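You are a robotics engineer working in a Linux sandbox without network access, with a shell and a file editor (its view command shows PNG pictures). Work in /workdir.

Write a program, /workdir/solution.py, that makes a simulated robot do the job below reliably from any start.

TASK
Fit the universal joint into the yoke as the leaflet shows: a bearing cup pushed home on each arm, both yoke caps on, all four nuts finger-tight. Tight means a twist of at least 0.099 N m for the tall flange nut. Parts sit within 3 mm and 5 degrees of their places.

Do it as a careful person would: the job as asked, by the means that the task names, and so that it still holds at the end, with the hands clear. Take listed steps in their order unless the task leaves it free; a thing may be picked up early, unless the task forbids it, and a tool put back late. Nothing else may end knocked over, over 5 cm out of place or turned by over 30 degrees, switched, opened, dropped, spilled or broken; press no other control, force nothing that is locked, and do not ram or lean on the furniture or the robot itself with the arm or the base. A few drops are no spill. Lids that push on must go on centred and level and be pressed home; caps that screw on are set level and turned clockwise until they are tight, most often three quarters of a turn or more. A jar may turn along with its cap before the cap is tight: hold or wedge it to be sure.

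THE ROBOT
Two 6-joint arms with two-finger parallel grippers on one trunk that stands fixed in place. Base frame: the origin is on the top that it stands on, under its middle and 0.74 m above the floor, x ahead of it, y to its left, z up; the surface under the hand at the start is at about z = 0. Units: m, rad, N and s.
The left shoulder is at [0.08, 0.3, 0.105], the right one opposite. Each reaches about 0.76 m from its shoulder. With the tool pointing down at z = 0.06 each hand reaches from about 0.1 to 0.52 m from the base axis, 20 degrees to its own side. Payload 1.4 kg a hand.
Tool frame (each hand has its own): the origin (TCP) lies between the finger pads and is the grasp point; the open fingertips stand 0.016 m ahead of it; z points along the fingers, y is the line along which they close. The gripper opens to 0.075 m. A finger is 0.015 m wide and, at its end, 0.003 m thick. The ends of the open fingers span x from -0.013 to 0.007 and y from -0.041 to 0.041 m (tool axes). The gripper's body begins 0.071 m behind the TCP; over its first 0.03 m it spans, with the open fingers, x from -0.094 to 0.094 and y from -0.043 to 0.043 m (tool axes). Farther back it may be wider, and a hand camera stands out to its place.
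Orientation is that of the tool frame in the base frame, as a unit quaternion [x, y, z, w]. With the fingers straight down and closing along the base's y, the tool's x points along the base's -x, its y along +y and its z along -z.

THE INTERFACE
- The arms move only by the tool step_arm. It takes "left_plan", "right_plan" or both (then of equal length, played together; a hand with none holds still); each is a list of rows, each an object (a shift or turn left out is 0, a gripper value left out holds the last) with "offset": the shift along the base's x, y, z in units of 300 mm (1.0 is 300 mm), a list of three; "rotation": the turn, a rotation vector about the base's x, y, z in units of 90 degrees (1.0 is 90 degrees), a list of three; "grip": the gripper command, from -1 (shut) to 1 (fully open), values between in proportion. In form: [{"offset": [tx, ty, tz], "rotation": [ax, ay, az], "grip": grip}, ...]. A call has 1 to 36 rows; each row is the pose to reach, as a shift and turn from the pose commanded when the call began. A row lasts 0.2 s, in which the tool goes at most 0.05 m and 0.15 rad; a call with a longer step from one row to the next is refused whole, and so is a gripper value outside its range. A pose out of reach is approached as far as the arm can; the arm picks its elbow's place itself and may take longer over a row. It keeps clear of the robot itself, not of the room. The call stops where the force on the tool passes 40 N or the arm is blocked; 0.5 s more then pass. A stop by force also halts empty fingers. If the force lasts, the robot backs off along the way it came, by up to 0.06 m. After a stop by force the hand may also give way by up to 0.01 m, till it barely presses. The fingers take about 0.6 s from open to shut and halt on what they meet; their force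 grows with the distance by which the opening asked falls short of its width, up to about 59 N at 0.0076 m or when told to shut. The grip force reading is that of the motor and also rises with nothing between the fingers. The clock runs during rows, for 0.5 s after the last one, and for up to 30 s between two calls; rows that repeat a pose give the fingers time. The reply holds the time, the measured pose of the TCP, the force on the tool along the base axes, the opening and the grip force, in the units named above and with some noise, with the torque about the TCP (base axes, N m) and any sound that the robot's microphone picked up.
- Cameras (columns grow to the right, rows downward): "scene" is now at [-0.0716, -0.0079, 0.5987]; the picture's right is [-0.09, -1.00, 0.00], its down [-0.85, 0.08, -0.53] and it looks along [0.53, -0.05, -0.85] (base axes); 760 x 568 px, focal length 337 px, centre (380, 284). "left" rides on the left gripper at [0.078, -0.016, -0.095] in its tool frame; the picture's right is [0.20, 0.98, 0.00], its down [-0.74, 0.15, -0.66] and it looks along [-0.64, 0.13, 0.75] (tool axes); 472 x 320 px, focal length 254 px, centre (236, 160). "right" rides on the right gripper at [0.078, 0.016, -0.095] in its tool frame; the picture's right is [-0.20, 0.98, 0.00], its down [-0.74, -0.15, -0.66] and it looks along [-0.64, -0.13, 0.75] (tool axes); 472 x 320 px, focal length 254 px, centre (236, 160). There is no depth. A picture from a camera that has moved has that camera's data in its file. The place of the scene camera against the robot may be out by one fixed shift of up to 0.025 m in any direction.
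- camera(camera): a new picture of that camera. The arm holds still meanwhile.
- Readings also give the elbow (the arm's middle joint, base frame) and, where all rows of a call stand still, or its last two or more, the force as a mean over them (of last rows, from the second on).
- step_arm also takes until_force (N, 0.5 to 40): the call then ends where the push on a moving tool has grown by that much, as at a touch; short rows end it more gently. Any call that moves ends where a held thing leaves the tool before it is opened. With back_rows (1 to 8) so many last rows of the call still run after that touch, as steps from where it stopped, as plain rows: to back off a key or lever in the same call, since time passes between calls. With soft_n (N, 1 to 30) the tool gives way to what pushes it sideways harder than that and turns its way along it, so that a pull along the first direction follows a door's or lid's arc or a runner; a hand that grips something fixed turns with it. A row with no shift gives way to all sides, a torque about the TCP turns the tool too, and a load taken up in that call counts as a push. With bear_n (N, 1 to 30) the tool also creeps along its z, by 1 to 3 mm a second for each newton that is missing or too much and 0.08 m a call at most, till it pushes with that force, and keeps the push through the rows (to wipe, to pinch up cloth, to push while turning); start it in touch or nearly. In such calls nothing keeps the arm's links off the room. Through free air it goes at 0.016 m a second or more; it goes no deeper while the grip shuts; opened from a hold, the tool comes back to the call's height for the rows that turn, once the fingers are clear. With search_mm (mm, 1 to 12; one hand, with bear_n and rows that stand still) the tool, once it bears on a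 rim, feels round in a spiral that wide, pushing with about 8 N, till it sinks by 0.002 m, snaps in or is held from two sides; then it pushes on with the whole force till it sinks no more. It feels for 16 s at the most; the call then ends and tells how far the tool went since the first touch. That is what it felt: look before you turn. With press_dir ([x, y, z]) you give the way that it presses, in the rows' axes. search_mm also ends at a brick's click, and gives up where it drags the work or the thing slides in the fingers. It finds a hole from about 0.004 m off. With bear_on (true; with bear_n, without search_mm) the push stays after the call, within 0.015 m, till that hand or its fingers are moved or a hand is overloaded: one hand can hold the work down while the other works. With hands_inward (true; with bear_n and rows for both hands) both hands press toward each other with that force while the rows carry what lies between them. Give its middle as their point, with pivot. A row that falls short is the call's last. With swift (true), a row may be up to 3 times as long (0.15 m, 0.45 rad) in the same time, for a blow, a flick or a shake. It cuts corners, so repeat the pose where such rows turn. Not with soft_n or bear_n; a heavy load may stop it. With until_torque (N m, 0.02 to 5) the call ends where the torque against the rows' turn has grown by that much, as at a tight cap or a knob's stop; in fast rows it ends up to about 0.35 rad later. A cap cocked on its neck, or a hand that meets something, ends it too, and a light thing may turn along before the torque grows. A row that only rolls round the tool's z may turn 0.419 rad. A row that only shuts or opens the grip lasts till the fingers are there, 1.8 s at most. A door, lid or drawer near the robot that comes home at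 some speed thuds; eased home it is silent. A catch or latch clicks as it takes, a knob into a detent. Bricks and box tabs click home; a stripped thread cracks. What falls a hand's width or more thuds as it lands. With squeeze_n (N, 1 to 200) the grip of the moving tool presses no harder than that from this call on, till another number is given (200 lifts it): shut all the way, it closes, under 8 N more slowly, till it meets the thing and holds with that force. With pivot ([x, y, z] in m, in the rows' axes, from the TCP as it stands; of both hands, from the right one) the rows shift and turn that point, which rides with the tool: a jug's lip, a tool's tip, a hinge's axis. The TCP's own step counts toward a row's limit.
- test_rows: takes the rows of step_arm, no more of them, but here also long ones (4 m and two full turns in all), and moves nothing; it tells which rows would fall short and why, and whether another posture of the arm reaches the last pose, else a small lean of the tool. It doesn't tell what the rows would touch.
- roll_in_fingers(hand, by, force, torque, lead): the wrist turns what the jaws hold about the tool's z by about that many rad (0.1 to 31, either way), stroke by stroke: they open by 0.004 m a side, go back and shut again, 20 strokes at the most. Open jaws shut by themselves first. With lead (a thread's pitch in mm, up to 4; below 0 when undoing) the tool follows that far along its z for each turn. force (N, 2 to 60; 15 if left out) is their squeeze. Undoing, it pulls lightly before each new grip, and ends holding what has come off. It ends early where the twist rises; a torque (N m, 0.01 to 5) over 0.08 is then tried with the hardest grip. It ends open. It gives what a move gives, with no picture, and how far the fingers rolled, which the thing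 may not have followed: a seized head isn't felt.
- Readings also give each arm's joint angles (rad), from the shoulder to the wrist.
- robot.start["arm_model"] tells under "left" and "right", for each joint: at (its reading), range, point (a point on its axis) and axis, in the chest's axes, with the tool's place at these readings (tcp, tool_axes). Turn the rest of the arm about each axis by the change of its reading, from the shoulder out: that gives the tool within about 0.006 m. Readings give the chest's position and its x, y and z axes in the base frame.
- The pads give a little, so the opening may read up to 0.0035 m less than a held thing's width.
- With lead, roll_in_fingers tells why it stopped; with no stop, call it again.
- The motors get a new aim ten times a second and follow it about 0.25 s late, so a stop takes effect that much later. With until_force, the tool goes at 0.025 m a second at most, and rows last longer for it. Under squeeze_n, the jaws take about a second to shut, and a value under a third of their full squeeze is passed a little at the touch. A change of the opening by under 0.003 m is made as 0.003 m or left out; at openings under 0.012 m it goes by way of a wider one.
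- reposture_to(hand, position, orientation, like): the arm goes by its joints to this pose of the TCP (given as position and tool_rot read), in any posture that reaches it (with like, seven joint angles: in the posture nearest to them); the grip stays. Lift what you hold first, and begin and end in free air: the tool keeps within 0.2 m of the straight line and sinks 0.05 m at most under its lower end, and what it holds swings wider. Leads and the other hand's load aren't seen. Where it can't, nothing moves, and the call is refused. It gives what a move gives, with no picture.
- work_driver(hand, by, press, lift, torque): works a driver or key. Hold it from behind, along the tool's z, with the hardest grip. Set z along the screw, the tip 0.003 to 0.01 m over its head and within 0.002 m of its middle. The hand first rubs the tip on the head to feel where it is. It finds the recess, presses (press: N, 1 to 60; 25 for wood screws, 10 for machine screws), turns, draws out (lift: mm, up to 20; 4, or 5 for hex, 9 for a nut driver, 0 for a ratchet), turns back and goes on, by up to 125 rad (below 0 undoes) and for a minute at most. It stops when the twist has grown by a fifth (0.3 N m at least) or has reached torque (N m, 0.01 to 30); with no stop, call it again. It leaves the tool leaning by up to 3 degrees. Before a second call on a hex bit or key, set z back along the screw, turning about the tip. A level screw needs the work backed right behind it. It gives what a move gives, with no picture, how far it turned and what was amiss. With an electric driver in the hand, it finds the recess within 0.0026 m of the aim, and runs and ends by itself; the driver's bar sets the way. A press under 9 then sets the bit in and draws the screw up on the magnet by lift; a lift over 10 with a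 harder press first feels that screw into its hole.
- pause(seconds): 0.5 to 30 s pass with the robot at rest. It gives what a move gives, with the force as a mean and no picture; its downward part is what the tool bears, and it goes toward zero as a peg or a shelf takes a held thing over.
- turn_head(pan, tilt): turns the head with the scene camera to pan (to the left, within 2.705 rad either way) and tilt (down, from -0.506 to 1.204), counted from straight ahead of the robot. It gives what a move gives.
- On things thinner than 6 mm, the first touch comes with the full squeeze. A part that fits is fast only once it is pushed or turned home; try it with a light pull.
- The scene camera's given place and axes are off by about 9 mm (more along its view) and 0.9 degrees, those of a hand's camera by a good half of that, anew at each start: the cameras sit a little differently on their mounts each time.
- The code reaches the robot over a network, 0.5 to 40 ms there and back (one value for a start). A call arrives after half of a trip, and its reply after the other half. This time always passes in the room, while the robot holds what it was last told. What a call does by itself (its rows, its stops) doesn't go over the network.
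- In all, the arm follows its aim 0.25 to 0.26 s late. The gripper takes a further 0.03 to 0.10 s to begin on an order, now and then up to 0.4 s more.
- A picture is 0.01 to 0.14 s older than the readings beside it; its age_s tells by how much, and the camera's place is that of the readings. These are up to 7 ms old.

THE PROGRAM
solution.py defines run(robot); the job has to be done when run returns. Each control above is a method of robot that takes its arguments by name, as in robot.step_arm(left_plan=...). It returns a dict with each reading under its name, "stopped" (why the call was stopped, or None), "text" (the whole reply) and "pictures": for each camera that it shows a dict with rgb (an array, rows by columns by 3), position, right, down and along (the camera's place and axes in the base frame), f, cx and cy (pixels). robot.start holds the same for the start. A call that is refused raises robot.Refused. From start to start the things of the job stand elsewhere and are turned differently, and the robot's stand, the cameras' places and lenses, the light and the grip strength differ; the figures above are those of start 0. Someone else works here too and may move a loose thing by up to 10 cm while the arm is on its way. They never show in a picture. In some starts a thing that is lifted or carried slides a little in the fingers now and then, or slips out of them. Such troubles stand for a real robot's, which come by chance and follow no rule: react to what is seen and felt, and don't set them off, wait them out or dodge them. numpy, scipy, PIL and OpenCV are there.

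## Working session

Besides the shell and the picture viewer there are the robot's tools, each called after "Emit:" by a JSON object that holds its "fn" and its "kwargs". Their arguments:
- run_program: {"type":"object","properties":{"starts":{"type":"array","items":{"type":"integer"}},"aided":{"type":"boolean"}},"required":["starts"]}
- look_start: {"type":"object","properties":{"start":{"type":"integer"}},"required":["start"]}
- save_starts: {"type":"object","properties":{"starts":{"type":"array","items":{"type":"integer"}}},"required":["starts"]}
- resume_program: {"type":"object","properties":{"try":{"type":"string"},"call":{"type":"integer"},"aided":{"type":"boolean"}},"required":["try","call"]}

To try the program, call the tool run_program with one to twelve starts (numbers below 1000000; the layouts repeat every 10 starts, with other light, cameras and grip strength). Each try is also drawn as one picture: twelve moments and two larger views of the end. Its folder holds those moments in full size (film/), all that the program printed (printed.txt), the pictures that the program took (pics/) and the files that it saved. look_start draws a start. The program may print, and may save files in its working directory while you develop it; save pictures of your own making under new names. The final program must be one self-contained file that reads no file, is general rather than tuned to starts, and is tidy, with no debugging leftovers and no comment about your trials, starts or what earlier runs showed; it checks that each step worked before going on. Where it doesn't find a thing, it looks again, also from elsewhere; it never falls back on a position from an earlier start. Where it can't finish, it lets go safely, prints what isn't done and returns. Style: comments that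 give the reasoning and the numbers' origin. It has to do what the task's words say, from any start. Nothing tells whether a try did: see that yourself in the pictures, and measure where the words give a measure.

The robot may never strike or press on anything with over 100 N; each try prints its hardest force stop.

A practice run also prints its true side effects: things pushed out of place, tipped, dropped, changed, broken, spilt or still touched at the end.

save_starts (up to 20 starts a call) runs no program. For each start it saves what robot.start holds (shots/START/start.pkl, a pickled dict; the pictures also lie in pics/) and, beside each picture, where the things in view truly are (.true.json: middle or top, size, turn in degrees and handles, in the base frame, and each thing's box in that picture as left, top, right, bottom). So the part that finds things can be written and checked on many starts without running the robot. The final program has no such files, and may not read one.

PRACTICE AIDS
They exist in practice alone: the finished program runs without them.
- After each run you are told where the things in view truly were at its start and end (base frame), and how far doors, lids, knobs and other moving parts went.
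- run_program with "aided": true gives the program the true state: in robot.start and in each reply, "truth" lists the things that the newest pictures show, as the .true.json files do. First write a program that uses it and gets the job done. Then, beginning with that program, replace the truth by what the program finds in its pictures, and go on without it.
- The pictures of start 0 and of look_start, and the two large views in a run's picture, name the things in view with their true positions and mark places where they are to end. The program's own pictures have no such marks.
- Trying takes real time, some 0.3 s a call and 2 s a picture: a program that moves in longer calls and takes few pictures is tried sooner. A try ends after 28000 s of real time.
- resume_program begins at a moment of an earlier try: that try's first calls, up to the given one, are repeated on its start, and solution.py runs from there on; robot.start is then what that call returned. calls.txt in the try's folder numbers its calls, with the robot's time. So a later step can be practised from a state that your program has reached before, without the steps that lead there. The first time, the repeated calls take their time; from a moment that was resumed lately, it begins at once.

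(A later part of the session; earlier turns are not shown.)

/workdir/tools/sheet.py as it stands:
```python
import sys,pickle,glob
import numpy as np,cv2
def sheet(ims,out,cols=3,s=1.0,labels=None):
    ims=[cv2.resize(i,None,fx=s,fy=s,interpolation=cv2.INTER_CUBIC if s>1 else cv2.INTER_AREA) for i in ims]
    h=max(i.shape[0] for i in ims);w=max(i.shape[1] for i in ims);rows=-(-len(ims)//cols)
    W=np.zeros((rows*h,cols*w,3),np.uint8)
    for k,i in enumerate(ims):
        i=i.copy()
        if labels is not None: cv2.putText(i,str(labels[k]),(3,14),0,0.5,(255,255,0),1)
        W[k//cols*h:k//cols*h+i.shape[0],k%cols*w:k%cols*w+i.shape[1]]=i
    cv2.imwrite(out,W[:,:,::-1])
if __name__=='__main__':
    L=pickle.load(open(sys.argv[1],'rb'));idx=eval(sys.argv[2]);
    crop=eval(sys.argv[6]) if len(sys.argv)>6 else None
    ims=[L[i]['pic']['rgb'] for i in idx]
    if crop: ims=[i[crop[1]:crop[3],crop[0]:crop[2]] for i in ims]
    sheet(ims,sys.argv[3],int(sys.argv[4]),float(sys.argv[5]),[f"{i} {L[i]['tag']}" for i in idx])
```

```bash
cd /workdir && cat src/vision.py src/dbg.py; cat tools/lib.py tools/t14.py
```

```text
# ---------------------------------------------------------------- pictures

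# Tints as (log red/blue, log green/the other two), counted from the bench's green: that takes
# out each camera's colour cast, and being ratios they do not change in a shadow.
TINTS = {"green": (0, 0), "wood": (0.52, -0.13), "yellow": (1.53, 0.32), "blue": (-0.45, -0.13),
         "brown": (0.45, -0.23), "red": (1.45, -0.55), "grey": (0.12, -0.18)}
BALL = unit(np.delete(grid(*[(-1, 0, 1)] * 3), 13, axis=0))     # 26 points of a unit ball


class Match:
    """A shape's pose in a picture, the share of its edges that were found, and how firm the pose is."""

    def __init__(self, place, share, count, firmness):
        self.place, self.share, self.count, self.firmness = place, share, count, firmness


class Picture:
    def __init__(self, shot, bench_tint=None):
        self.smooth = cv2.GaussianBlur(shot["rgb"].astype(np.float32), (0, 0), 0.6)
        self.f, self.centre = shot["f"], np.array([shot["cx"], shot["cy"]]) - 0.5
        self.extent = np.array(self.smooth.shape[1::-1])
        u, _, v = np.linalg.svd(np.array([shot["right"], shot["down"], shot["along"]]).T)
        self.told = pose(shot["position"], u @ v)
        self.camera = self.told
        self.in_front = []      # (shape, pose in the camera's frame) of the camera's own fingers
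        logs = np.log(self.smooth + 4)
        tint = np.dstack([logs[..., 0] - logs[..., 2], logs[..., 1] - (logs[..., 0] + logs[..., 2]) / 2])
        self.light = self.smooth.mean(2)
        bench = (tint[..., 1] > 0.13) & (np.abs(tint[..., 0] + 0.05) < 0.3) & (self.light > 40)
        if bench.mean() > 0.1:
            bench_tint = (np.median(tint[bench], axis=0), float(np.median(self.light[bench])))
        self.bench_tint = bench_tint or (np.array([-0.05, 0.19]), 90.0)
        self.tint = (tint - self.bench_tint[0]).astype(np.float32)
        self.light /= self.bench_tint[1]
        self._maps = {}

    def seen_from(self, camera):
        """The same picture, with nothing known to be in front, as if taken from another pose."""
        other = copy.copy(self)
        other.camera, other.in_front = camera, []
        return other

    def project(self, points):
        q = carry(inverse(self.camera), points)
        return q[..., :2] / np.maximum(q[..., 2:], 0.005) * self.f + self.centre

    def rays(self, pixels):
        flat = (np.asarray(pixels, float) - self.centre) / self.f
        return np.concatenate([flat, np.ones_like(flat[..., :1])], -1) @ self.camera[:3, :3].T

    def on_level(self, pixels, height):
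        """Where the rays through these pixels meet a level plane."""
        rays = self.rays(pixels)
        return self.camera[:3, 3] + rays * (height - self.camera[2, 3]) / np.minimum(rays[..., 2:], -0.02)

    def inside(self, pixels, border=3):
        return ((pixels > border) & (pixels < self.extent - 1 - border)).all(-1)

    def visible(self, points, others=()):
        """Which points are in the picture and behind neither the fingers nor the other things."""
        seen = self.inside(self.project(points)) & (carry(inverse(self.camera), points)[:, 2] > 0.02)
        for shape, place in self.fingers() + list(others):
            back, index = inverse(place), np.flatnonzero(seen)
            seen[index] = ~shape.hides(carry(back, self.camera[:3, 3]), carry(back, points[index]), 0.6 * MM)
        return seen

    def cover(self, solids=(), berth=0.0, balls=()):
        """Which pixels are covered by these (shape, pose), grown by the berth, or by these (centre, radius)."""
        mask, back = np.zeros(self.light.shape, np.uint8), inverse(self.camera)
        hulls = [carry(place, corners)[:, None] + berth * BALL for shape, place in solids for corners, _ in shape.pieces]
        for hull in hulls + [centre + radius * BALL for centre, radius in balls]:
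            hull = hull.reshape(-1, 3)
            if carry(back, hull)[:, 2].max() > 0.02:
                cv2.fillConvexPoly(mask, cv2.convexHull(self.project(hull).round().astype(np.int32)), 1)
        return mask > 0

    def fingers(self):
        return [(shape, self.camera @ T) for shape, T in self.in_front]

    def trace(self, shape, place, others=()):
        """The visible edge points of a shape: weights, places, pixels and normals in the picture."""
        eye = carry(inverse(place), self.camera[:3, 3])
        local = shape.outline(eye)
        index = np.flatnonzero(~shape.hides(eye, local, -0.3 * MM))
        index = index[self.visible(carry(place, local[index]), others)]
        points = carry(place, local[index])
        pixels = self.project(points)
        along = self.project(points + 1e-4 * shape.tangents[index] @ place[:3, :3].T) - pixels
        # Edges that fall on one line of the picture are to count once. Points lie about 2.5 mm apart.
        flat = (pixels * size(eye) / self.f / (2 * MM)).astype(np.float32)
        crowd = np.exp(-(flat[:, :1] - flat[:, 0]) ** 2 - (flat[:, 1:] - flat[:, 1]) ** 2).sum(1)
        return shape.weights[index] / np.maximum(crowd / 1.5, 1), points, pixels, unit(along[:, ::-1] * [1, -1])

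    def nearest_edges(self, pixels, normals, reach):
        """For each point: how far along its normal a colour step lies (pixels), and how clear it is."""
        steps = np.arange(-reach - 1, reach + 1.01, 0.5)
        line = pixels[:, None] + steps[:, None] * normals[:, None]
        side = normals[:, None, ::-1] * [1, -1]
        colours = sum(cv2.remap(self.smooth, (line + k * side).astype(np.float32), None, cv2.INTER_CUBIC,
                                borderMode=cv2.BORDER_REPLICATE) for k in (-1, 0, 1)) / 3
        slope = np.linalg.norm(colours[:, 2:] - colours[:, :-2], axis=2)
        middle, steps = slope[:, 1:-1], steps[2:-2]
        clear = middle / (middle + 6 + 0.08 * colours[:, 2:-2].mean(2))
        peak = (middle > slope[:, :-2]) & (middle >= slope[:, 2:])
        merit = peak * clear * np.exp(-0.5 * (steps / (0.6 * reach)) ** 2)
        rows, k = np.arange(len(pixels)), merit.argmax(1)
        a, b, c = slope[rows, k], slope[rows, k + 1], slope[rows, k + 2]
        found = merit[rows, k] > 0
        return found * (steps[k] + 0.25 * (a - c) / np.minimum(a - 2 * b + c, -1e-6)), found * clear[rows, k]

    def fit(self, pieces, start, expected, firmness, others=(), reaches=(4, 3, 2, 2)):
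        """Move a rigid group of (shape, pose in the group) till its edges lie on the picture's.

        Beside the edges, the expected pose pulls with the given firmness.
        """
        place, seen, share, count = start, np.zeros((6, 6)), 0.0, 0
        for reach in reaches:
            placed = [(shape, place @ T) for shape, T in pieces]
            traces = [self.trace(*one, placed[:k] + placed[k + 1:] + list(others)) for k, one in enumerate(placed)]
            weights, points, pixels, normals = (np.concatenate(column) for column in zip(*traces))
            if len(points) < 12:
                return Match(start, 0.0, 0, np.zeros((6, 6)))
            offsets, clear = self.nearest_edges(pixels, normals, reach)
            q = carry(inverse(self.camera), points)
            push = (np.c_[normals, -(normals * q[:, :2]).sum(1) / q[:, 2]] * self.f / q[:, 2:]) @ self.camera[:3, :3].T
            slopes = np.c_[push, np.cross(points - place[:3, 3], push)]
            step, pull = np.zeros(6), firmness @ gap(place, expected)
            for _ in range(5):
                left = offsets - slopes @ step
                trust = weights * clear ** 2 / (1 + (left / (0.2 * reach)) ** 2) / (0.25 * reach) ** 2
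                seen = slopes.T @ (slopes * trust[:, None])
                step = np.linalg.solve(seen + firmness, slopes.T @ (trust * offsets) + pull)
            place, count = nudged(place, step), len(points)
            share = float(np.average((np.abs(left) < 0.8) & (clear > 0.2), weights=weights))
        return Match(place, share, count, seen)

    def shows_through(self, shape, place, others):
        """The share of the edges behind a part that show all the same: about 0.8 if it isn't there."""
        back, shown = inverse(place), [0.5] * 4
        for k, other in enumerate(others):
            _, points, pixels, normals = self.trace(*other, others[:k] + others[k + 1:])
            behind = shape.hides(carry(back, self.camera[:3, 3]), carry(back, points), -MM)
            if behind.any():
                offsets, clear = self.nearest_edges(pixels[behind], normals[behind], 2)
                shown += list((np.abs(offsets) < 1) & (clear > 0.2))
        return float(np.mean(shown))

    def like(self, name, slack=1.0):
        """From 1 to 0: how near each pixel's tint is to a named one."""
        a, b = TINTS[name]
        spread = slack * (0.09 + 0.25 * abs(a)), slack * (0.055 + 0.2 * abs(b))
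        return np.exp(-0.5 * (((self.tint[..., 0] - a) / spread[0]) ** 2 + ((self.tint[..., 1] - b) / spread[1]) ** 2))

    def map(self, name):
        """From 1 to below 0: how well each pixel suits a colour, or an edge in one of 8 directions."""
        if name not in self._maps:
            if name in range(8):
                gx, gy = (cv2.Sobel(self.smooth, cv2.CV_32F, *d) / 8 for d in ((1, 0), (0, 1)))
                xx, xy, yy = (gx * gx).sum(2), (gx * gy).sum(2), (gy * gy).sum(2)
                slope, angle = np.sqrt(xx + yy), 0.5 * np.arctan2(2 * xy, xx - yy)
                clear = slope / (slope + 6 + 0.08 * self.smooth.mean(2))
                for k in range(8):      # 0.27 is the mean of the eighth power of a cosine
                    aligned = clear * (np.cos(angle - k * math.pi / 8) ** 8 - 0.27)
                    self._maps[k] = cv2.GaussianBlur(aligned.astype(np.float32), (0, 0), 0.8)
                return self._maps[name]
            if name == "ground":
                value = np.max([self.like(n) for n in ("green", "wood", "blue")], 0) * np.clip(self.light / 0.3, 0, 1)
            elif name == "dark":
                value = np.clip((0.65 - self.light) / 0.25, 0, 1) * self.like("grey", 2.2)
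            elif name == "dull":
                value = np.maximum(np.clip((1.2 - self.light) / 0.35, 0, 1) * self.like("grey", 1.5), self.map("dark") + 0.5)
            elif name == "bright":
                value = np.clip((self.light - 0.7) / 0.5, 0, 1) * self.like("grey", 1.6) * (1 - self.like("green"))
            else:
                value = self.like(name)
            self._maps[name] = (value - 0.5).astype(np.float32)
        return self._maps[name]

    def template(self, pieces, place, others=(), alone=False):
        """What the picture should show of a group: (map, pixel, weight), the weights adding up to 1 or 2.

        Alone: bench, board or plate should show all round it.
        """
        placed = [(shape, place @ T) for shape, T in pieces]
        edges, colours, rim = [], [], []
        for k, (shape, T) in enumerate(placed):
            rest = placed[:k] + placed[k + 1:] + list(others)
            weights, points, pixels, normals = self.trace(shape, T, rest)
            directions = np.round(np.arctan2(normals[:, 1], normals[:, 0]) / (math.pi / 8)).astype(int) % 8
            edges += zip(directions.tolist(), pixels, weights)
            eye = carry(inverse(T), self.camera[:3, 3])
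            spots = carry(T, shape.spots)
            seen = ~shape.hides(eye, shape.spots + 0.3 * MM * unit(eye - shape.spots), -0.2 * MM) & self.visible(spots, rest)
            colours += [(name, pixel, 1.0) for name, pixel, ok in zip(shape.spot_colours, self.project(spots), seen) if ok]
            if alone and len(points):
                beside = np.vstack([pixels[::3] + way * 3 * normals[::3] for way in (1, -1)])
                far = self.camera[:3, 3] + unit(self.rays(beside)) * (size(eye) + 0.05)
                free = ~shape.hides(eye, carry(inverse(T), far), 2 * size(eye) / self.f) & self.visible(far, rest)
                rim += [("ground", pixel, 1.0) for pixel in beside[free]]
        if len(edges) < 12:
            return []
        return [(name, pixel, share * weight / sum(entry[2] for entry in group))
                for group, share in ((edges, 1.0), (colours, 0.35), (rim, 0.3)) for name, pixel, weight in group]

    def slide(self, template, radius):
        """The best score of a template within so many pixels of where it is, and the shift to there."""
        span = 2 * radius + 1
        scores, padded = np.zeros((span, span), np.float32), {}
        for name, pixel, weight in template:
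            if name not in padded:
                padded[name] = np.pad(self.map(name), radius)
            x, y = int(pixel[0] + 0.5), int(pixel[1] + 0.5)
            scores += np.float32(weight) * padded[name][y:y + span, x:x + span]
        y, x = np.unravel_index(scores.argmax(), scores.shape)
        return float(scores[y, x]), np.array([x - radius, y - radius])

    def search(self, pieces, places, radius, others=(), alone=False, level=True):
        """Slide a group about each of the places; (score, pose), best first.

        Level: it keeps its height, else its distance from the camera.
        """
        results = []
        for place in places:
            template = self.template(pieces, place, others, alone)
            if template:
                score, shift = self.slide(template, radius)
                middle = np.mean([pixel for _, pixel, _ in template], axis=0)
                if level:
                    moved = np.diff(self.on_level([middle, middle + shift], place[2, 3]), axis=0)[0]
                else:
                    moved = np.diff(self.rays([middle, middle + shift]), axis=0)[0] * carry(inverse(self.camera), place[:3, 3])[2]
                results.append((score, pose(moved) @ place))
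        return sorted(results, key=lambda result: -result[0])


def single(shape):
    return [(shape, np.eye(4))]


# ---- development only: logs, overlays, checkpoints
import time as _time, traceback as _tb, builtins as _bi
class _P(_pk.Pickler):
    def persistent_id(s,o):
        if o is s.robot: return ('robot',)
        if isinstance(o,type) and globals().get(o.__name__) is o and o.__module__==__name__: return ('g',o.__name__)
        if isinstance(o,(Shape,Kind)):
            for k in ('YOKE','SPIDER','CUP','CAP','NUT','CRADLE','LEAFLET','SPIDERS','CUPS','CAPS','NUTS'):
                if globals()[k] is o: return ('g',k)
            for k,v in FINGERS.items():
                if v is o: return ('f',k)
class _U(_pk.Unpickler):
    def persistent_load(s,i): return s.robot if i[0]=='robot' else globals()[i[1]] if i[0]=='g' else FINGERS[i[1]]
CALLS=[0];_F=[None];_T0=_time.time();_cur=[None]
_out=open('log.txt','w')
def log(*a): _bi.print(f'[{CALLS[0]}]',*a,file=_out,flush=True)
def print(*a): log('PRINT',*a); _bi.print(*a)
def keep(f):
    import gzip
    f.link.rgb=f.link.shot=None; pl,f.planner=f.planner,None; pics=f.link.now.pop('pictures',None); cells=f.bench.cells; f.bench.cells=None; lay=f.bench.layers; f.bench.layers=None
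    with gzip.open(f'ck_{CALLS[0]:04d}.pkl','wb') as o:
        p=_P(o);p.robot=f.link.robot;p.dump((CALLS[0],f))
    f.planner=pl; f.bench.cells=cells; f.bench.layers=lay
    if pics: f.link.now['pictures']=pics
def restore(path,robot):
    import gzip
    with gzip.open(path,'rb') as o:
        u=_U(o);u.robot=robot;CALLS[0],f=u.load()
    f.bench.cells=Bench(f.bench.yoke).cells; f.bench.refresh(); _F[0]=f
    if not hasattr(f.bench,'firm'):
        f.bench.firm=[g.thing for g in f.goals if g.done and g.kind in (CAPS,NUTS)]
        for g in f.goals:
            if g.done and g.kind is CAPS: g.thing.place=g.seat
    return f
def _name(sh): return next((k for k in ('YOKE','SPIDER','CUP','CAP','NUT') if globals()[k] is sh),'fingers')
def _flush():
    c=_cur[0]
    if c is None: return
    n,pic,rgb,fits,tag=c; _cur[0]=None
    items=[(sh,pic.camera@T) for sh,(T,m) in fits.items()]
    im=draw(pic,items,2,rgb=rgb); cv2.putText(im,f'{n} {tag} '+' '.join(f'{_name(sh)[:3]}{m.share:.2f}' for sh,(T,m) in fits.items()),(3,20),0,0.8,(255,255,0),2)
    cv2.imwrite(f'd{n:04d}.jpg',im[:,:,::-1],[1,88])
_do=Link.do;_tag=['']
def _logged(self,control,**k):
    r=_do(self,control,**k);CALLS[0]+=1
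    if control=='camera': self.shot=dict(r['pictures'][k['camera']]); self.rgb=self.shot['rgb']
    else:
        extra=[l for l in r['text'].split('\n') if l and not l.startswith(('left_','right_','chest','head','t:','left joints allow','right joints allow','stops so far'))]
        if extra or r['stopped']: log('   ',control,r['stopped'],extra)
    return r
Link.do=_logged
_look=Hand.look
def _look2(self,*a,**k):
    _flush(); pic=_look(self,*a,**k); _cur[0]=(CALLS[0],pic,self.link.rgb,{},self.side[0]+' '+_tag[0])
    with open(f'p{CALLS[0]:04d}.pkl','wb') as o: _pk.dump(dict(side=self.side,camera=pic.camera,tool=pic.tool,mount=self.mount,width=self.width,tint=pic.bench_tint,truth=self.link.now.get('truth'),motors=pic.motors,shot={**self.link.shot,'rgb':cv2.imencode('.png',self.link.rgb)[1]}),o)
    return pic
Hand.look=_look2
_fit=Picture.fit
def _fit2(self,pieces,start,expected,*a,**k):
    m=_fit(self,pieces,start,expected,*a,**k); c=_cur[0]
    if c and c[1] is self and pieces[0][0] not in FINGERS.values():
        sh=pieces[0][0]
        if sh not in c[3] or m.share>c[3][sh][1].share: c[3][sh]=(inverse(self.camera)@m.place,m)
        if _tag[0] not in ('take_in','confirm') or sh is YOKE:
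            e=AXIS if sh is YOKE else np.eye(4)
            if not(sh is YOKE and _tag[0]=='calibrate'): log(f'      fit {_name(sh)} {m.share:.2f} n{m.count}',g6(expected@e,m.place@e))
    return m
Picture.fit=_fit2
_LAY={0:(0.225,-0.12),1:(0.225,-0.12),2:(0.274,-0.095),3:(0.227,-0.193),4:(0.275,-0.045),5:(0.275,-0.045),7:(0.275,-0.045),8:(0.275,-0.045),6:(0.225,-0.195),9:(0.275,-0.145)}
def _shift(f):
    y=f.bench.yoke[:2,3]; return np.r_[y-min(map(np.array,_LAY.values()),key=lambda p:size(p-y)),0]
def true_near(f,name,p):
    ts=[t for t in f.link.now.get('truth') or [] if t['name'].endswith(name)]
    if not ts: return ''
    t=min(ts,key=lambda t:size(t['centre']+_shift(f)-p))
    return f"truth {fmt((t['centre']+_shift(f)-p)*1e3,0)} y{t['yaw']} t{t['tilt']}"
def yo(T): return p6(inverse(_F[0].bench.yoke)@T)
def _d(x):
    if isinstance(x,Hand): return x.side
    if isinstance(x,Goal): return x.name
    if isinstance(x,Kind): return x.name
    if isinstance(x,Thing): return f'{x.kind.name}{p6(x.place)} '+true_near(_F[0],x.kind.name,x.place[:3,3])
    if isinstance(x,Choice): return f'Choice({x.cost:.1f} {x.hand and x.hand.side} w={x.width} short={x.short} '+(f'grasp{p6(x.grasp)}' if x.grasp is not None else '')+(f' place{p6(x.place)}' if x.place is not None else '')+')'
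    if isinstance(x,np.ndarray): return p6(x) if x.shape==(4,4) else fmt(x*1e3) if x.size<=12 else 'array'
    if isinstance(x,float): return f'{x:.4f}'
    return '' if isinstance(x,(Picture,list)) or x is None else str(x)
def trace(cls,name,tag=False,after=None,before=None,args=True):
    old=getattr(cls,name)
    def new(self,*a,**k):
        t=_time.process_time(); was=_tag[0]
        if before: before(self,*a)
        if tag: _tag[0]=name; log(f'> {name}',*map(_d,a),f't={_F[0].link.now["t"]} real={_time.time()-_T0:.0f}')
        try: r=old(self,*a,**k)
        finally: _tag[0]=was
        if not tag: log(f'   {name}',*(map(_d,a) if args else ()),'->',_d(r),f'({_time.process_time()-t:.1f}s)',after(self,r,*a) if after else '')
        elif after: log(f'< {name}',after(self,r,*a))
        return r
    setattr(cls,name,new)
def _state(h,*a): return f'at{p6(h.place)} w={h.width*1e3:.1f} g={h.reading("gripper_force")} F={h.reading("ft_force")} M={h.reading("torque")}'
def _map(f,*a): cv2.imwrite(f'm{CALLS[0]:04d}.png',mapimg(f.bench)[0:660,50:950,::-1]); return ''
for _n in ('pick','put','finish'): trace(Fitter,_n,True,before=lambda f,*a:keep(f))
for _n in ('insert','put_down','push','screw','check','visit','rescan','park','achieve','line_up'): trace(Fitter,_n,True)
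trace(Fitter,'work_in',True,after=lambda f,r,*a:_d(r))
trace(Fitter,'survey',True,after=lambda f,r:_map(f)+p6(f.bench.yoke)+' leaflet '+' '.join(p6(T) for _,T in f.bench.leaflet))
trace(Fitter,'take_in',True,after=_map);trace(Fitter,'confirm',True)
trace(Fitter,'calibrate',True,after=lambda f,r,h:_map(f)+f'errors {fmt(h.errors/DEG)} base {fmt((h.chain.base-h.told_base)*1e3)} true {fmt(_shift(f)*1e3)} mount {g6(h.told_mount,h.mount)} {h.mount_share:.2f}')
trace(Bench,'identify');trace(Planner,'pick');trace(Planner,'put',args=False);trace(Fitter,'find')
def _merit(cls,name,fn):
    old=getattr(cls,name)
    def new(*a,**k):
        r=old(*a,**k); fn(r,*a); return r
    setattr(cls,name,new)
_merit(Bench,'locate',lambda r,*a:_tag[0]=='pick' and log(f'      locate merit {r[0]:.2f}'))
_merit(Picture,'shows_through',lambda r,pic,sh,T,others:log(f'      through {r:.2f} score {pic.slide(pic.template(single(sh),T,others),0)[0]:.2f} along {abs(unit((T-pic.camera)[:3,3])@_F[0].way_out):.2f}'))
trace(Fitter,'relocate',args=False,after=lambda f,r,pic,t,*a:true_near(f,t.kind.name,r[:3,3]))
def _rel(f,T): return fmt(((T-f.seat)[:3,3]@f.seat[:3,:3])*1e3)
trace(Fitter,'watch',args=False,after=lambda f,r:f'{"" if r.tied else "UNTIED "}held{g6(f.taken,f.held.place)} off seat{_rel(f,r.tool@f.held.place)} '+true_near(f,f.held.kind.name,(r.tool@f.held.place)[:3,3]))
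trace(Fitter,'measure',args=False,after=lambda f,r,*a:('' if r is None else f'off seat{_rel(f,r)} ')+true_near(f,f.goal.kind.name,(f.seat if r is None else r)[:3,3]))
trace(Hand,'glide',args=False,after=lambda h,r,*a:f'miss{g6(a[-1],h.place)} '+_state(h))
trace(Hand,'open_to',after=_state);trace(Hand,'press',args=False,after=lambda h,r,*a:f'{size(a[1]):.1f}N miss{g6(a[0],h.place)} '+_state(h))
trace(Room,'travel',args=False,after=lambda s,r,h,q,*a:f'{h.side} miss{g6(h.chain.tool(q),h.place)} q={fmt(h.joints/DEG,0)} '+_state(h))
_run0=Hand.run
def _run2(h,*a,**k):
    q=h.joints; r=_run0(h,*a,**k)
    if 'until_torque' in k: log(f'   turn {r} by {(h.joints[5]-q[5])/DEG:.0f}',_state(h))
    return r
Hand.run=_run2
_init=Fitter.__init__
def _init2(f,robot):
    if RESUME: f.__dict__.update(restore(RESUME,robot).__dict__); f.link.now.update(robot.start)
    else: _init(f,robot)
    _F[0]=f
Fitter.__init__=_init2
_achieve=Fitter.achieve
def _achieve2(f,g):
    if f.goals.index(g)>=UNTIL: raise Trouble('enough')
    _achieve(f,g)
Fitter.achieve=_achieve2
_run=run
def run(robot):
    try: _run(robot)
    except Exception: print(_tb.format_exc())
    _flush(); log('end t',_F[0].link.now['t'],f'real {_time.time()-_T0:.0f} cpu {_time.process_time():.0f}')
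exec(open('/workdir/tools/env.py').read())
from PIL import Image
def rundir(n):
    r=str(n).split('_'); return glob.glob(f'/workdir/runs/{int(r[0]):03d}_start'+(r[1] if r[1:] else '*'))[0]
def shot(d,n,side=None):
    f=glob.glob(f'{d}/pics/{n:03d}_{side or "*"}.png')[0]; j=json.load(open(f[:-4]+'.json')); j['rgb']=np.array(Image.open(f).convert('RGB')); return j
def handpic(d,n):
    m=pickle.load(open(f'{d}/p{n:04d}.pkl','rb')); m['shot']['rgb']=cv2.imdecode(m['shot']['rgb'],1); p=Picture(m['shot'],m['tint']); p.rgb=m['shot']['rgb']; p.motors=m['motors']; p.camera=m['camera']; p.tool=m['tool']
    p.in_front=[(FINGERS[s],inverse(m['mount'])@pose(s*m['width']/2*EY)) for s in (1,-1)]; p.meta=m; return p
import gzip
class _R: Refused=KeyError
class _U(pickle.Unpickler):
    def persistent_load(s,i): return _R() if i[0]=='robot' else globals()[i[1]] if i[0]=='g' else FINGERS[i[1]]
def ck(d,n):
    _,f=_U(gzip.open(f'{d}/ck_{n:04d}.pkl')).load(); f.bench.cells=Bench(f.bench.yoke).cells; f.bench.refresh(); return f
def parts(room,hand,joints,width,load=None,without=None):
    self=room
    hinges, _, tools = hand.chain.hinges(np.reshape(joints, (-1, 6)))
    centres, radii = hand.balls(joints, width); skin = finger_points(width)
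    if load: skin = np.vstack([skin, carry(load[1], load[0].corners[::1 + len(load[0].corners) // 60])])
    points = np.concatenate([carry_each(tools, skin), centres], 1); radii = np.r_[np.zeros(len(skin)), radii]
    rm = self.bench.distance(points.reshape(-1, 3), without).reshape(points.shape[:2]) - radii
    some = np.r_[0:len(skin):5, len(skin):len(radii) - 4]
    own = [segment_distance(points[:, some], a, b) - radius - radii[some] for a, b, radius in self.frame(hand)]
    some, shoulder, elbow = some[:-7], hinges[:, 1, None], hinges[:, 2, None]
    own += [segment_distance(points[:, some], shoulder, end) - radius - radii[some] for end, radius in ((shoulder, 0.053), (elbow, 0.038))]
    other = self.hands[hand is self.hands[0]]
    (theirs,), their_radii = other.balls(other.from_motors(other.home))
    other_arm = np.linalg.norm(centres[:, :, None] - theirs, axis=-1) - radii[len(skin):, None] - their_radii
    return np.array([rm[:,:len(skin)].min(1),rm[:,len(skin):].min(1), other_arm.min((1, 2))] + [distance.min(1) for distance in own]).T*1e3
PARTS='fingers body other foot knuckle mast Rplate Rpost Lplate Lpost shoulder upper'
def why(f,th,spare=SPARE,top=8):
    print(PARTS)
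    for h in f.hands:
        G=th.kind.grasps; holds=(th.place@th.kind.symmetries@G.poses[:,None]); W=np.broadcast_to(G.widths[:,None],holds.shape[:2]).ravel(); holds=holds.reshape(-1,4,4)
        q=h.chain.solve(holds); q2=h.chain.solve(HOVER@holds); ok=(np.minimum(h.margin(q),h.margin(q2))>0.05)&(holds[:,2,2]<-0.45)&(abs(holds[:,2,1])<0.55); rows=[]
        for w in np.unique(W):
            s=ok&(W==w)
            if s.any(): rows+=list(zip(np.minimum(parts(f.room,h,q[s],min(w+spare,OPENING),without=th),parts(f.room,h,q2[s],min(w+spare,OPENING),without=th)),q[s],W[s]))
        rows.sort(key=lambda r:-r[0].min()); print(h.side,len(rows))
        for c,qq,w in rows[:top]: print('  ',fmt(c,0),fmt(qq/DEG,0),w)
# offline planner test with true places
exec(open('/workdir/tools/env.py').read())
class R:
    Refused=KeyError
    def step_arm(s,**k): return dict(stopped=None,text='')
def true_thing(x,sh):
    k={k.name:k for k in KINDS}.get(x['name'].split()[-1])
    if k is None or 'leaflet' in x['name']: return None
    c=np.array(x['centre'])+np.r_[sh,0]
    T=lying_at(c,x['yaw']*DEG)
    if k is CUPS: T=T@spin(math.pi/2*EZ)
    if k is NUTS and x['tilt']>45: T=T@spin(-math.pi/2*EX)
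    return Thing(k,T)
def setup(n):
  st=pickle.load(open(f'shots/{n}/start.pkl','rb')); r=R(); r.start=st; f=Fitter(r)
  f.head_picture=lambda pan: Picture(st['pictures']['scene'])
  f.survey(); b=f.bench; f.goals=list(plan_of_work(b.yoke))
  tr=json.load(open(glob.glob(f'shots/{n}/pics/*scene*.true.json')[0]))['things']
  sh=b.yoke[:2,3]-pickle.load(open('v/lay.pkl','rb'))[n%10][:2,3]
  b.labels[(b.labels==UNSEEN)&b.top]=GREEN
  for x in tr:
    t=true_thing(x,sh)
    if t: b.enter(t)
  b.labels[b.labels>=DARK]=GREEN;b.refresh()
  for h in f.hands: h.calibrated=True; h.chain.base=h.told_base+np.r_[sh,0]
  return f
def desc(T): 
    z=T[:3,2]; return f'{fmt(T[:3,3]*1e3,0)} lean {math.acos(-0.999999*z[2])/DEG:.0f}'
if __name__=='__main__':
 for n in eval(sys.argv[1]):
  f=setup(n); b=f.bench; print('== start',n)
  for g in f.goals:
    known=[t for t in b.loose if t.kind is g.kind]
    if not known: print(g.name,'none'); g.thing=Thing(g.kind,g.seat); b.fitted.append(g.thing); continue
    thing=min(known,key=lambda t:size(t.place[:3,3]-b.yoke[:3,3]))
    t=time.time(); f.goal=g; P=Planner(f.room,g,f.seat); txt=f'{g.name[4:]:28s} {fmt(thing.place[:3,3]*1e3,0)} direct '+fmt([P.direct[h].min() for h in f.hands])
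    for k in range(5):
        c=P.pick(thing)
        if not np.isfinite(c.cost): txt+=' NO PICK'; b.loose.remove(thing); break
        txt+=f' | {c.hand.side[0]} {c.cost:.1f} w{c.width*1e3:.0f} lean{math.acos(-0.999999*(thing.place@c.grasp)[2,2])/DEG:.0f}'
        b.loose.remove(thing)
        d=P.put(c.hand,c.grasp,c.width,False)
        if not np.isfinite(d.cost): txt+=' NO PUT'; break
        if d.short is not None: txt+=f' seat {d.cost:.1f} short {d.short*1e3:.0f} lean{math.acos(-0.999999*(g.seat@d.place@c.grasp)[2,2])/DEG:.0f}'; break
        thing=Thing(g.kind,g.kind.at_rest(d.place)); txt+=f' stop {d.cost:.1f} {fmt(thing.place[:3,3]*1e3,0)}'; b.loose.append(thing)
    g.thing=Thing(g.kind,g.seat); b.fitted.append(g.thing)
    if g.kind is NUTS: txt+=' strokes '+' '.join(f'{s.cost:.1f}/{(s.short or 0)/DEG:.0f}' for s in (f.stroke(h,g.thing) for h in f.hands))
    print(txt,f'{time.time()-t:.1f}s',flush=True)
```

```bash
cd /workdir && sed -i 's/f.stroke(h,g.thing)/f.stroke(h)/' tools/t14.py && cat tools/env.py tools/sub.py && (timeout 550 python3 tools/t14.py 'range(0,5)' > v/o1.txt 2>&1 & timeout 550 python3 tools/t14.py 'range(5,10)' > v/o2.txt 2>&1; wait); cat v/o1.txt v/o2.txt | cut -c1-200
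```

```text
import sys,pickle,json,time,glob;sys.path.insert(0,'/workdir/tools')
from sheet import sheet
import os
for _m in ('geo','parts','vision','kinds','arm','bench','plan','scout','job','draw'):
    if os.path.exists(f'/workdir/src/{_m}.py'): exec(compile(open(f'/workdir/src/{_m}.py').read(),f'/workdir/src/{_m}.py','exec'))
np.set_printoptions(linewidth=200,suppress=True)
def sub(path,*pairs):
    s=open('/workdir/src/'+path+'.py').read()
    for a,b in pairs:
        assert s.count(a)==1,(path,a,s.count(a))
        s=s.replace(a,b)
    open('/workdir/src/'+path+'.py','w').write(s)
def between(path,start,end,new):
    s=open('/workdir/src/'+path+'.py').read(); assert s.count(start)==1,(start,s.count(start))
    a=s.index(start); b=s.index(end,a+1) if end else len(s)
    open('/workdir/src/'+path+'.py','w').write(s[:a]+new+s[b:])
== start 0
spider                       [280 15 12] direct [0.3 0.3] | r 0.4 w34 lean40 seat 0.3 short 0 lean40 0.3s
cup of the first saddle      [309 -256 22] direct [1.6 1.8] | r 3.2 w27 lean40 seat 1.5 short 9 lean40 5.1s
cup of the second saddle     [355 -288 22] direct [1.6 1.6] | r 3.3 w27 lean40 seat 1.5 short 9 lean40 5.6s
cup of the first free arm    [400 -321 22] direct [0.5 0.4] | r 1.4 w27 lean10 seat 0.5 short 0 lean10 3.3s
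cup of the second free arm   [445 -354 22] direct [0.8 1.8] | r 1.4 w27 lean10 seat 0.7 short 0 lean10 4.6s
first cap                    [212 98 10] direct [0.5 0.5] | r 0.8 w16 lean0 seat 0.4 short 0 lean0 1.0s
second cap                   [170 168 10] direct [0.5 0.4] | l 1.3 w16 lean0 seat 1.0 short 0 lean0 1.0s
first nut                    [154 -135 7] direct [0.3 0.3] NO PICK strokes 0.5/210 inf/45 0.8s
second nut                   [380 -36 7] direct [0.3 0.3] | r 0.7 w13 lean20 seat 0.3 short 0 lean20 strokes 0.6/195 inf/45 0.8s
third nut                    [404 -224 7] direct [0.3 0.3] | r 0.7 w13 lean10 seat 0.3 short 0 lean10 strokes 0.5/210 inf/45 0.8s
fourth nut                   [323 -369 15] direct [0.3 0.3] | r 0.7 w13 lean10 seat 0.3 short 0 lean10 strokes 0.6/195 inf/45 0.8s
== start 1
spider                       [202 48 12] direct [0.3 0.3] | l 0.5 w34 lean40 seat 0.3 short 0 lean40 0.2s
cup of the first saddle      [347 -168 22] direct [1.6 1.8] | r 5.8 w27 lean0 stop 5.0 [268 -328 14] | r 2.3 w27 lean0 seat 1.4 short 9 lean0 10.6s
cup of the second saddle     [383 -211 22] direct [1.6 1.6] | r 5.9 w27 lean0 stop 5.0 [268 -328 14] | r 2.3 w27 lean0 seat 1.4 short 9 lean0 9.4s
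cup of the first free arm    [419 -254 22] direct [0.5 0.4] | r 4.3 w27 lean0 stop 4.5 [-20 -88 14] | l 1.0 w27 lean30 seat 0.4 short 0 lean30 10.9s
cup of the second free arm   [455 -297 22] direct [0.8 1.8] | r 1.4 w27 lean10 seat 0.7 short 0 lean10 3.2s
first cap                    [94 -162 10] direct [0.5 0.5] | r 0.9 w16 lean0 seat 0.4 short 0 lean0 1.3s
second cap                   [104 9 10] direct [0.5 0.5] | r 0.8 w16 lean0 seat 0.4 short 0 lean0 1.5s
first nut                    [171 -204 7] direct [0.3 0.3] | r 0.7 w13 lean10 seat 0.3 short 0 lean10 strokes 0.5/210 inf/45 1.1s
second nut                   [293 -401 7] direct [0.3 0.3] | r 0.7 w13 lean10 seat 0.3 short 0 lean10 strokes 0.6/195 inf/45 1.0s
third nut                    [580 -262 7] direct [0.3 0.3] | r 0.7 w13 lean30 seat 0.3 short 0 lean30 strokes 0.5/210 inf/45 0.9s
the fourth nut none
== start 2
spider                       [159 13 12] direct [0.3 0.3] | l 0.5 w34 lean40 seat 0.3 short 0 lean40 0.2s
cup of the first saddle      [230 -263 22] direct [1.4 1.8] | r 5.7 w27 lean0 stop 5.1 [316 -232 14] | r 2.4 w27 lean30 seat 1.1 short 9 lean30 12.3s
cup of the second saddle     [226 -319 22] direct [1.7 1.6] | r 6.0 w27 lean10 stop 5.0 [124 -88 14] | r 2.3 w27 lean10 seat 1.4 short 9 lean10 8.1s
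cup of the first free arm    [222 -375 22] direct [0.6 1.1] | r 4.4 w27 lean0 stop 3.5 [316 -280 14] | r 0.8 w27 lean10 seat 0.5 short 0 lean10 7.9s
the cup of the second free arm none
first cap                    [364 55 10] direct [0.5 0.7] | r 0.9 w16 lean10 seat 0.3 short 0 lean10 1.0s
second cap                   [153 170 10] direct [0.5 0.5] | l 0.9 w16 lean20 seat 0.5 short 0 lean20 0.9s
first nut                    [332 -79 17] direct [0.3 0.3] | r 0.8 w13 lean10 seat 0.3 short 0 lean10 strokes 0.5/225 inf/45 1.0s
second nut                   [368 -98 7] direct [0.3 0.3] | r 0.7 w13 lean10 seat 0.3 short 0 lean10 strokes 0.5/210 inf/45 1.0s
third nut                    [264 -190 7] direct [0.3 0.3] | r 0.7 w13 lean10 seat 0.3 short 0 lean10 strokes 0.5/225 inf/45 0.8s
fourth nut                   [285 -373 7] direct [0.3 0.3] | r 0.7 w13 lean10 seat 0.3 short 0 lean10 strokes 0.6/210 inf/45 0.8s
== start 3
spider                       [177 -341 12] direct [0.3 0.3] | r 2.6 w16 lean0 seat 0.3 short 0 lean0 0.2s
cup of the first saddle      [355 -302 22] direct [1.7 inf] | r 3.8 w27 lean40 seat 1.8 short 9 lean40 3.9s
cup of the second saddle     [394 -342 22] direct [1.6 1.6] | r 3.2 w27 lean40 seat 1.4 short 9 lean40 4.4s
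cup of the first free arm    [433 -382 22] direct [0.5 0.4] | r 1.6 w27 lean10 seat 0.4 short 0 lean10 4.0s
cup of the second free arm   [472 -422 22] direct [1.7 inf] | r 2.3 w27 lean0 seat 1.6 short 6 lean0 3.7s
first cap                    [298 -70 10] direct [0.5 0.6] | r 0.8 w16 lean0 seat 0.4 short 0 lean0 0.9s
second cap                   [20 165 10] direct [0.5 0.5] NO PICK 1.5s
first nut                    [202 -39 7] direct [0.3 0.3] | r 0.7 w13 lean10 seat 0.3 short 0 lean10 strokes 0.5/225 inf/45 1.1s
second nut                   [383 -163 7] direct [0.3 0.3] | r 0.7 w13 lean10 seat 0.4 short 0 lean10 strokes 0.6/210 inf/45 1.1s
third nut                    [294 -435 7] direct [0.3 0.3] | r 0.7 w13 lean10 seat 0.3 short 0 lean10 strokes 0.5/225 inf/45 0.9s
fourth nut                   [532 -300 7] direct [0.3 0.3] | r 0.7 w13 lean20 seat 0.3 short 0 lean20 strokes 0.5/210 inf/45 1.0s
== start 4
spider                       [177 185 12] direct [0.3 0.3] | l 0.6 w34 lean40 seat 0.3 short 0 lean40 0.2s
cup of the first saddle      [265 -192 22] direct [1.6 1.8] | r 3.7 w27 lean50 seat 0.9 short 9 lean50 5.3s
cup of the second saddle     [265 -248 22] direct [1.7 1.6] | r 5.9 w27 lean0 stop 5.0 [172 -88 14] | r 2.3 w27 lean10 seat 1.4 short 9 lean10 11.1s
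cup of the first free arm    [265 -304 22] direct [0.6 0.8] | r 4.5 w27 lean0 stop 3.6 [172 -88 14] | r 0.9 w27 lean0 seat 0.6 short 3 lean0 8.9s
cup of the second free arm   [264 -360 22] direct [0.5 0.4] | r 1.4 w27 lean10 seat 0.8 short 0 lean10 6.1s
first cap                    [224 89 10] direct [0.5 0.5] | r 0.9 w16 lean10 seat 0.4 short 0 lean10 1.2s
second cap                   [415 271 10] direct [0.5 0.5] | l 0.8 w16 lean10 seat 0.4 short 0 lean10 1.0s
first nut                    [163 -43 7] direct [0.3 0.3] | r 0.7 w13 lean10 seat 0.3 short 0 lean10 strokes 0.6/225 inf/45 0.9s
second nut                   [391 7 7] direct [0.3 0.3] | r 0.7 w13 lean20 seat 0.3 short 0 lean20 strokes 0.6/210 0.7/210 1.0s
third nut                    [367 -194 7] direct [0.3 0.3] | r 0.7 w13 lean20 seat 0.3 short 0 lean20 strokes 0.5/210 inf/45 1.0s
fourth nut                   [144 -438 7] direct [0.3 0.3] | r 0.7 w13 lean20 seat 0.3 short 0 lean20 strokes 2.2/45 inf/45 1.2s
== start 5
spider                       [328 187 12] direct [0.3 0.3] | l 0.6 w34 lean40 seat 0.3 short 0 lean40 0.3s
cup of the first saddle      [310 -219 22] direct [1.6 1.8] | r 3.7 w27 lean50 seat 0.9 short 9 lean50 4.9s
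cup of the second saddle     [316 -274 22] direct [1.7 1.6] | r 5.9 w27 lean0 stop 5.0 [172 -184 14] | r 2.3 w27 lean10 seat 1.4 short 9 lean10 9.9s
cup of the first free arm    [323 -330 22] direct [0.6 0.8] | r 4.5 w27 lean0 stop 3.6 [172 -184 13] | r 0.9 w27 lean0 seat 0.6 short 3 lean0 9.9s
cup of the second free arm   [329 -386 22] direct [0.5 0.4] | r 1.4 w27 lean10 seat 0.8 short 0 lean10 5.1s
first cap                    [450 -64 10] direct [0.5 0.5] | r 0.9 w16 lean10 seat 0.4 short 0 lean10 1.1s
second cap                   [179 299 10] direct [0.5 0.5] | l 1.0 w16 lean20 seat 0.5 short 0 lean20 1.2s
first nut                    [189 -116 7] direct [0.3 0.3] | r 0.7 w13 lean10 seat 0.3 short 0 lean10 strokes 0.6/225 inf/45 1.1s
second nut                   [386 -157 7] direct [0.3 0.3] | r 0.7 w13 lean20 seat 0.3 short 0 lean20 strokes 0.6/210 0.8/210 0.9s
third nut                    [276 -238 15] direct [0.3 0.3] | r 0.7 w13 lean10 seat 0.3 short 0 lean10 strokes 0.5/210 inf/45 0.8s
fourth nut                   [174 -260 7] direct [0.3 0.3] | r 0.8 w13 lean10 seat 0.4 short 0 lean10 strokes 2.2/45 inf/45 0.8s
== start 6
spider                       [360 -14 12] direct [0.4 0.3] | l 0.5 w34 lean40 seat 0.3 short 0 lean40 0.2s
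cup of the first saddle      [310 -358 22] direct [1.5 inf] | r 3.9 w27 lean40 seat 1.4 short 9 lean40 4.3s
cup of the second saddle     [312 -414 22] direct [1.7 1.6] | r 5.9 w27 lean0 stop 5.0 [220 -40 14] | r 2.3 w27 lean0 seat 1.4 short 9 lean0 9.4s
cup of the first free arm    [313 -470 22] direct [0.5 1.5] | r 4.4 w27 lean0 stop 3.4 [172 -40 13] | r 0.7 w27 lean10 seat 0.4 short 0 lean10 10.9s
cup of the second free arm   [315 -526 22] direct [0.5 1.9] | r 1.4 w27 lean10 seat 0.8 short 0 lean10 4.2s
first cap                    [120 -99 10] direct [0.5 0.7] | r 0.8 w16 lean0 seat 0.4 short 0 lean0 0.5s
second cap                   [85 123 10] direct [0.5 0.7] | l 1.4 w66 lean20 seat 0.3 short 0 lean20 1.1s
first nut                    [328 -285 7] direct [0.3 0.3] | r 0.7 w13 lean10 seat 0.3 short 0 lean10 strokes 0.6/180 inf/45 1.0s
second nut                   [368 -228 7] direct [0.3 0.3] | r 0.7 w13 lean10 seat 0.3 short 0 lean10 strokes 0.5/225 inf/45 1.0s
third nut                    [276 -349 15] direct [0.3 0.3] | r 0.7 w13 lean10 seat 0.4 short 0 lean10 strokes 0.6/225 inf/45 1.0s
fourth nut                   [-24 -470 7] direct [0.3 0.3] | r 0.7 w13 lean10 seat 0.3 short 0 lean10 strokes 0.5/225 inf/45 0.9s
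== start 7
spider                       [189 252 12] direct [0.3 0.3] | l 2.7 w16 lean10 seat 0.4 short 0 lean10 0.3s
cup of the first saddle      [219 -216 22] direct [1.6 1.8] | r 5.9 w27 lean0 stop 5.1 [364 -184 14] | r 2.4 w27 lean40 seat 1.4 short 9 lean40 9.6s
cup of the second saddle     [214 -272 22] direct [1.7 1.6] | r 6.0 w27 lean10 stop 5.0 [220 -136 14] | r 2.3 w27 lean10 seat 1.4 short 9 lean10 8.6s
cup of the first free arm    [210 -328 22] direct [0.6 0.8] | r 4.6 w27 lean10 stop 3.6 [124 -88 14] | r 0.9 w27 lean0 seat 0.6 short 3 lean0 9.0s
the cup of the second free arm none
first cap                    [422 251 10] direct [0.5 0.5] | l 0.9 w16 lean30 seat 0.5 short 0 lean30 1.1s
second cap                   [335 384 10] direct [0.5 0.5] | l 0.8 w16 lean10 seat 0.4 short 0 lean10 1.1s
first nut                    [298 -147 7] direct [0.3 0.3] | r 0.7 w13 lean10 seat 0.3 short 0 lean10 strokes 0.6/210 inf/45 0.8s
second nut                   [91 17 7] direct [0.3 0.3] | l 0.7 w13 lean20 seat 0.3 short 0 lean20 strokes 0.6/210 1.5/75 0.7s
third nut                    [276 -221 7] direct [0.3 0.3] | r 0.7 w13 lean10 seat 0.3 short 0 lean10 strokes 0.5/210 inf/45 0.9s
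fourth nut                   [153 -217 15] direct [0.3 0.3] | r 0.8 w13 lean10 seat 0.4 short 0 lean10 strokes 2.2/45 inf/45 1.3s
== start 8
spider                       [414 -37 12] direct [0.3 0.3] | l 0.5 w34 lean40 seat 0.3 short 0 lean40 0.3s
cup of the first saddle      [323 -246 22] direct [1.6 1.8] | r 3.7 w27 lean50 seat 0.9 short 9 lean50 4.9s
cup of the second saddle     [322 -302 22] direct [1.7 1.6] | r 5.9 w27 lean0 stop 5.0 [172 -136 14] | r 2.3 w27 lean10 seat 1.4 short 9 lean10 10.0s
cup of the first free arm    [322 -358 22] direct [0.6 0.8] | r 4.5 w27 lean0 stop 3.6 [172 -136 13] | r 0.9 w27 lean0 seat 0.6 short 3 lean0 11.7s
cup of the second free arm   [321 -414 22] direct [0.4 0.4] | r 1.4 w27 lean10 seat 0.8 short 0 lean10 4.4s
first cap                    [425 111 10] direct [0.5 0.5] | l 0.9 w16 lean30 seat 0.5 short 0 lean30 0.9s
second cap                   [405 232 10] direct [0.5 0.5] | l 0.8 w16 lean10 seat 0.4 short 0 lean10 0.8s
first nut                    [190 -85 7] direct [0.3 0.3] | r 0.7 w13 lean20 seat 0.3 short 0 lean20 strokes 0.6/210 inf/45 0.8s
second nut                   [121 -55 7] direct [0.3 0.3] | l 0.7 w13 lean20 seat 0.3 short 0 lean20 strokes 0.6/210 0.8/195 1.2s
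third nut                    [418 -190 7] direct [0.3 0.3] | r 0.7 w13 lean20 seat 0.3 short 0 lean20 strokes 0.5/210 inf/45 1.2s
fourth nut                   [136 -241 7] direct [0.3 0.3] | r 0.9 w13 lean20 seat 0.4 short 0 lean20 strokes 2.2/45 inf/45 1.0s
== start 9
spider                       [337 -49 12] direct [0.3 0.3] | l 0.5 w34 lean40 seat 0.3 short 0 lean40 0.3s
cup of the first saddle      [285 -300 22] direct [1.4 inf] | r 3.8 w27 lean50 seat 0.9 short 9 lean50 5.3s
cup of the second saddle     [289 -356 22] direct [1.7 1.6] | r 5.9 w27 lean0 stop 5.9 [220 -40 14] | r 2.3 w27 lean0 seat 1.4 short 9 lean0 12.1s
cup of the first free arm    [294 -412 22] direct [0.5 1.5] | r 4.4 w27 lean0 stop 3.6 [124 -88 13] | r 0.9 w27 lean0 seat 0.5 short 3 lean0 5.5s
the cup of the second free arm none
first cap                    [389 40 10] direct [0.5 0.7] | r 0.9 w16 lean10 seat 0.4 short 0 lean10 0.5s
second cap                   [162 165 10] direct [0.5 0.5] | l 0.9 w16 lean20 seat 0.5 short 0 lean20 0.6s
first nut                    [179 -212 7] direct [0.3 0.3] | r 0.7 w13 lean0 seat 0.3 short 0 lean0 strokes 0.6/180 inf/45 0.5s
second nut                   [332 -232 7] direct [0.3 0.3] | r 0.7 w13 lean10 seat 0.3 short 0 lean10 strokes 0.5/210 inf/45 0.5s
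third nut                    [112 -175 7] direct [0.3 0.3] | r 0.7 w13 lean0 seat 0.3 short 0 lean0 strokes 0.5/225 inf/45 0.5s
the fourth nut none
```

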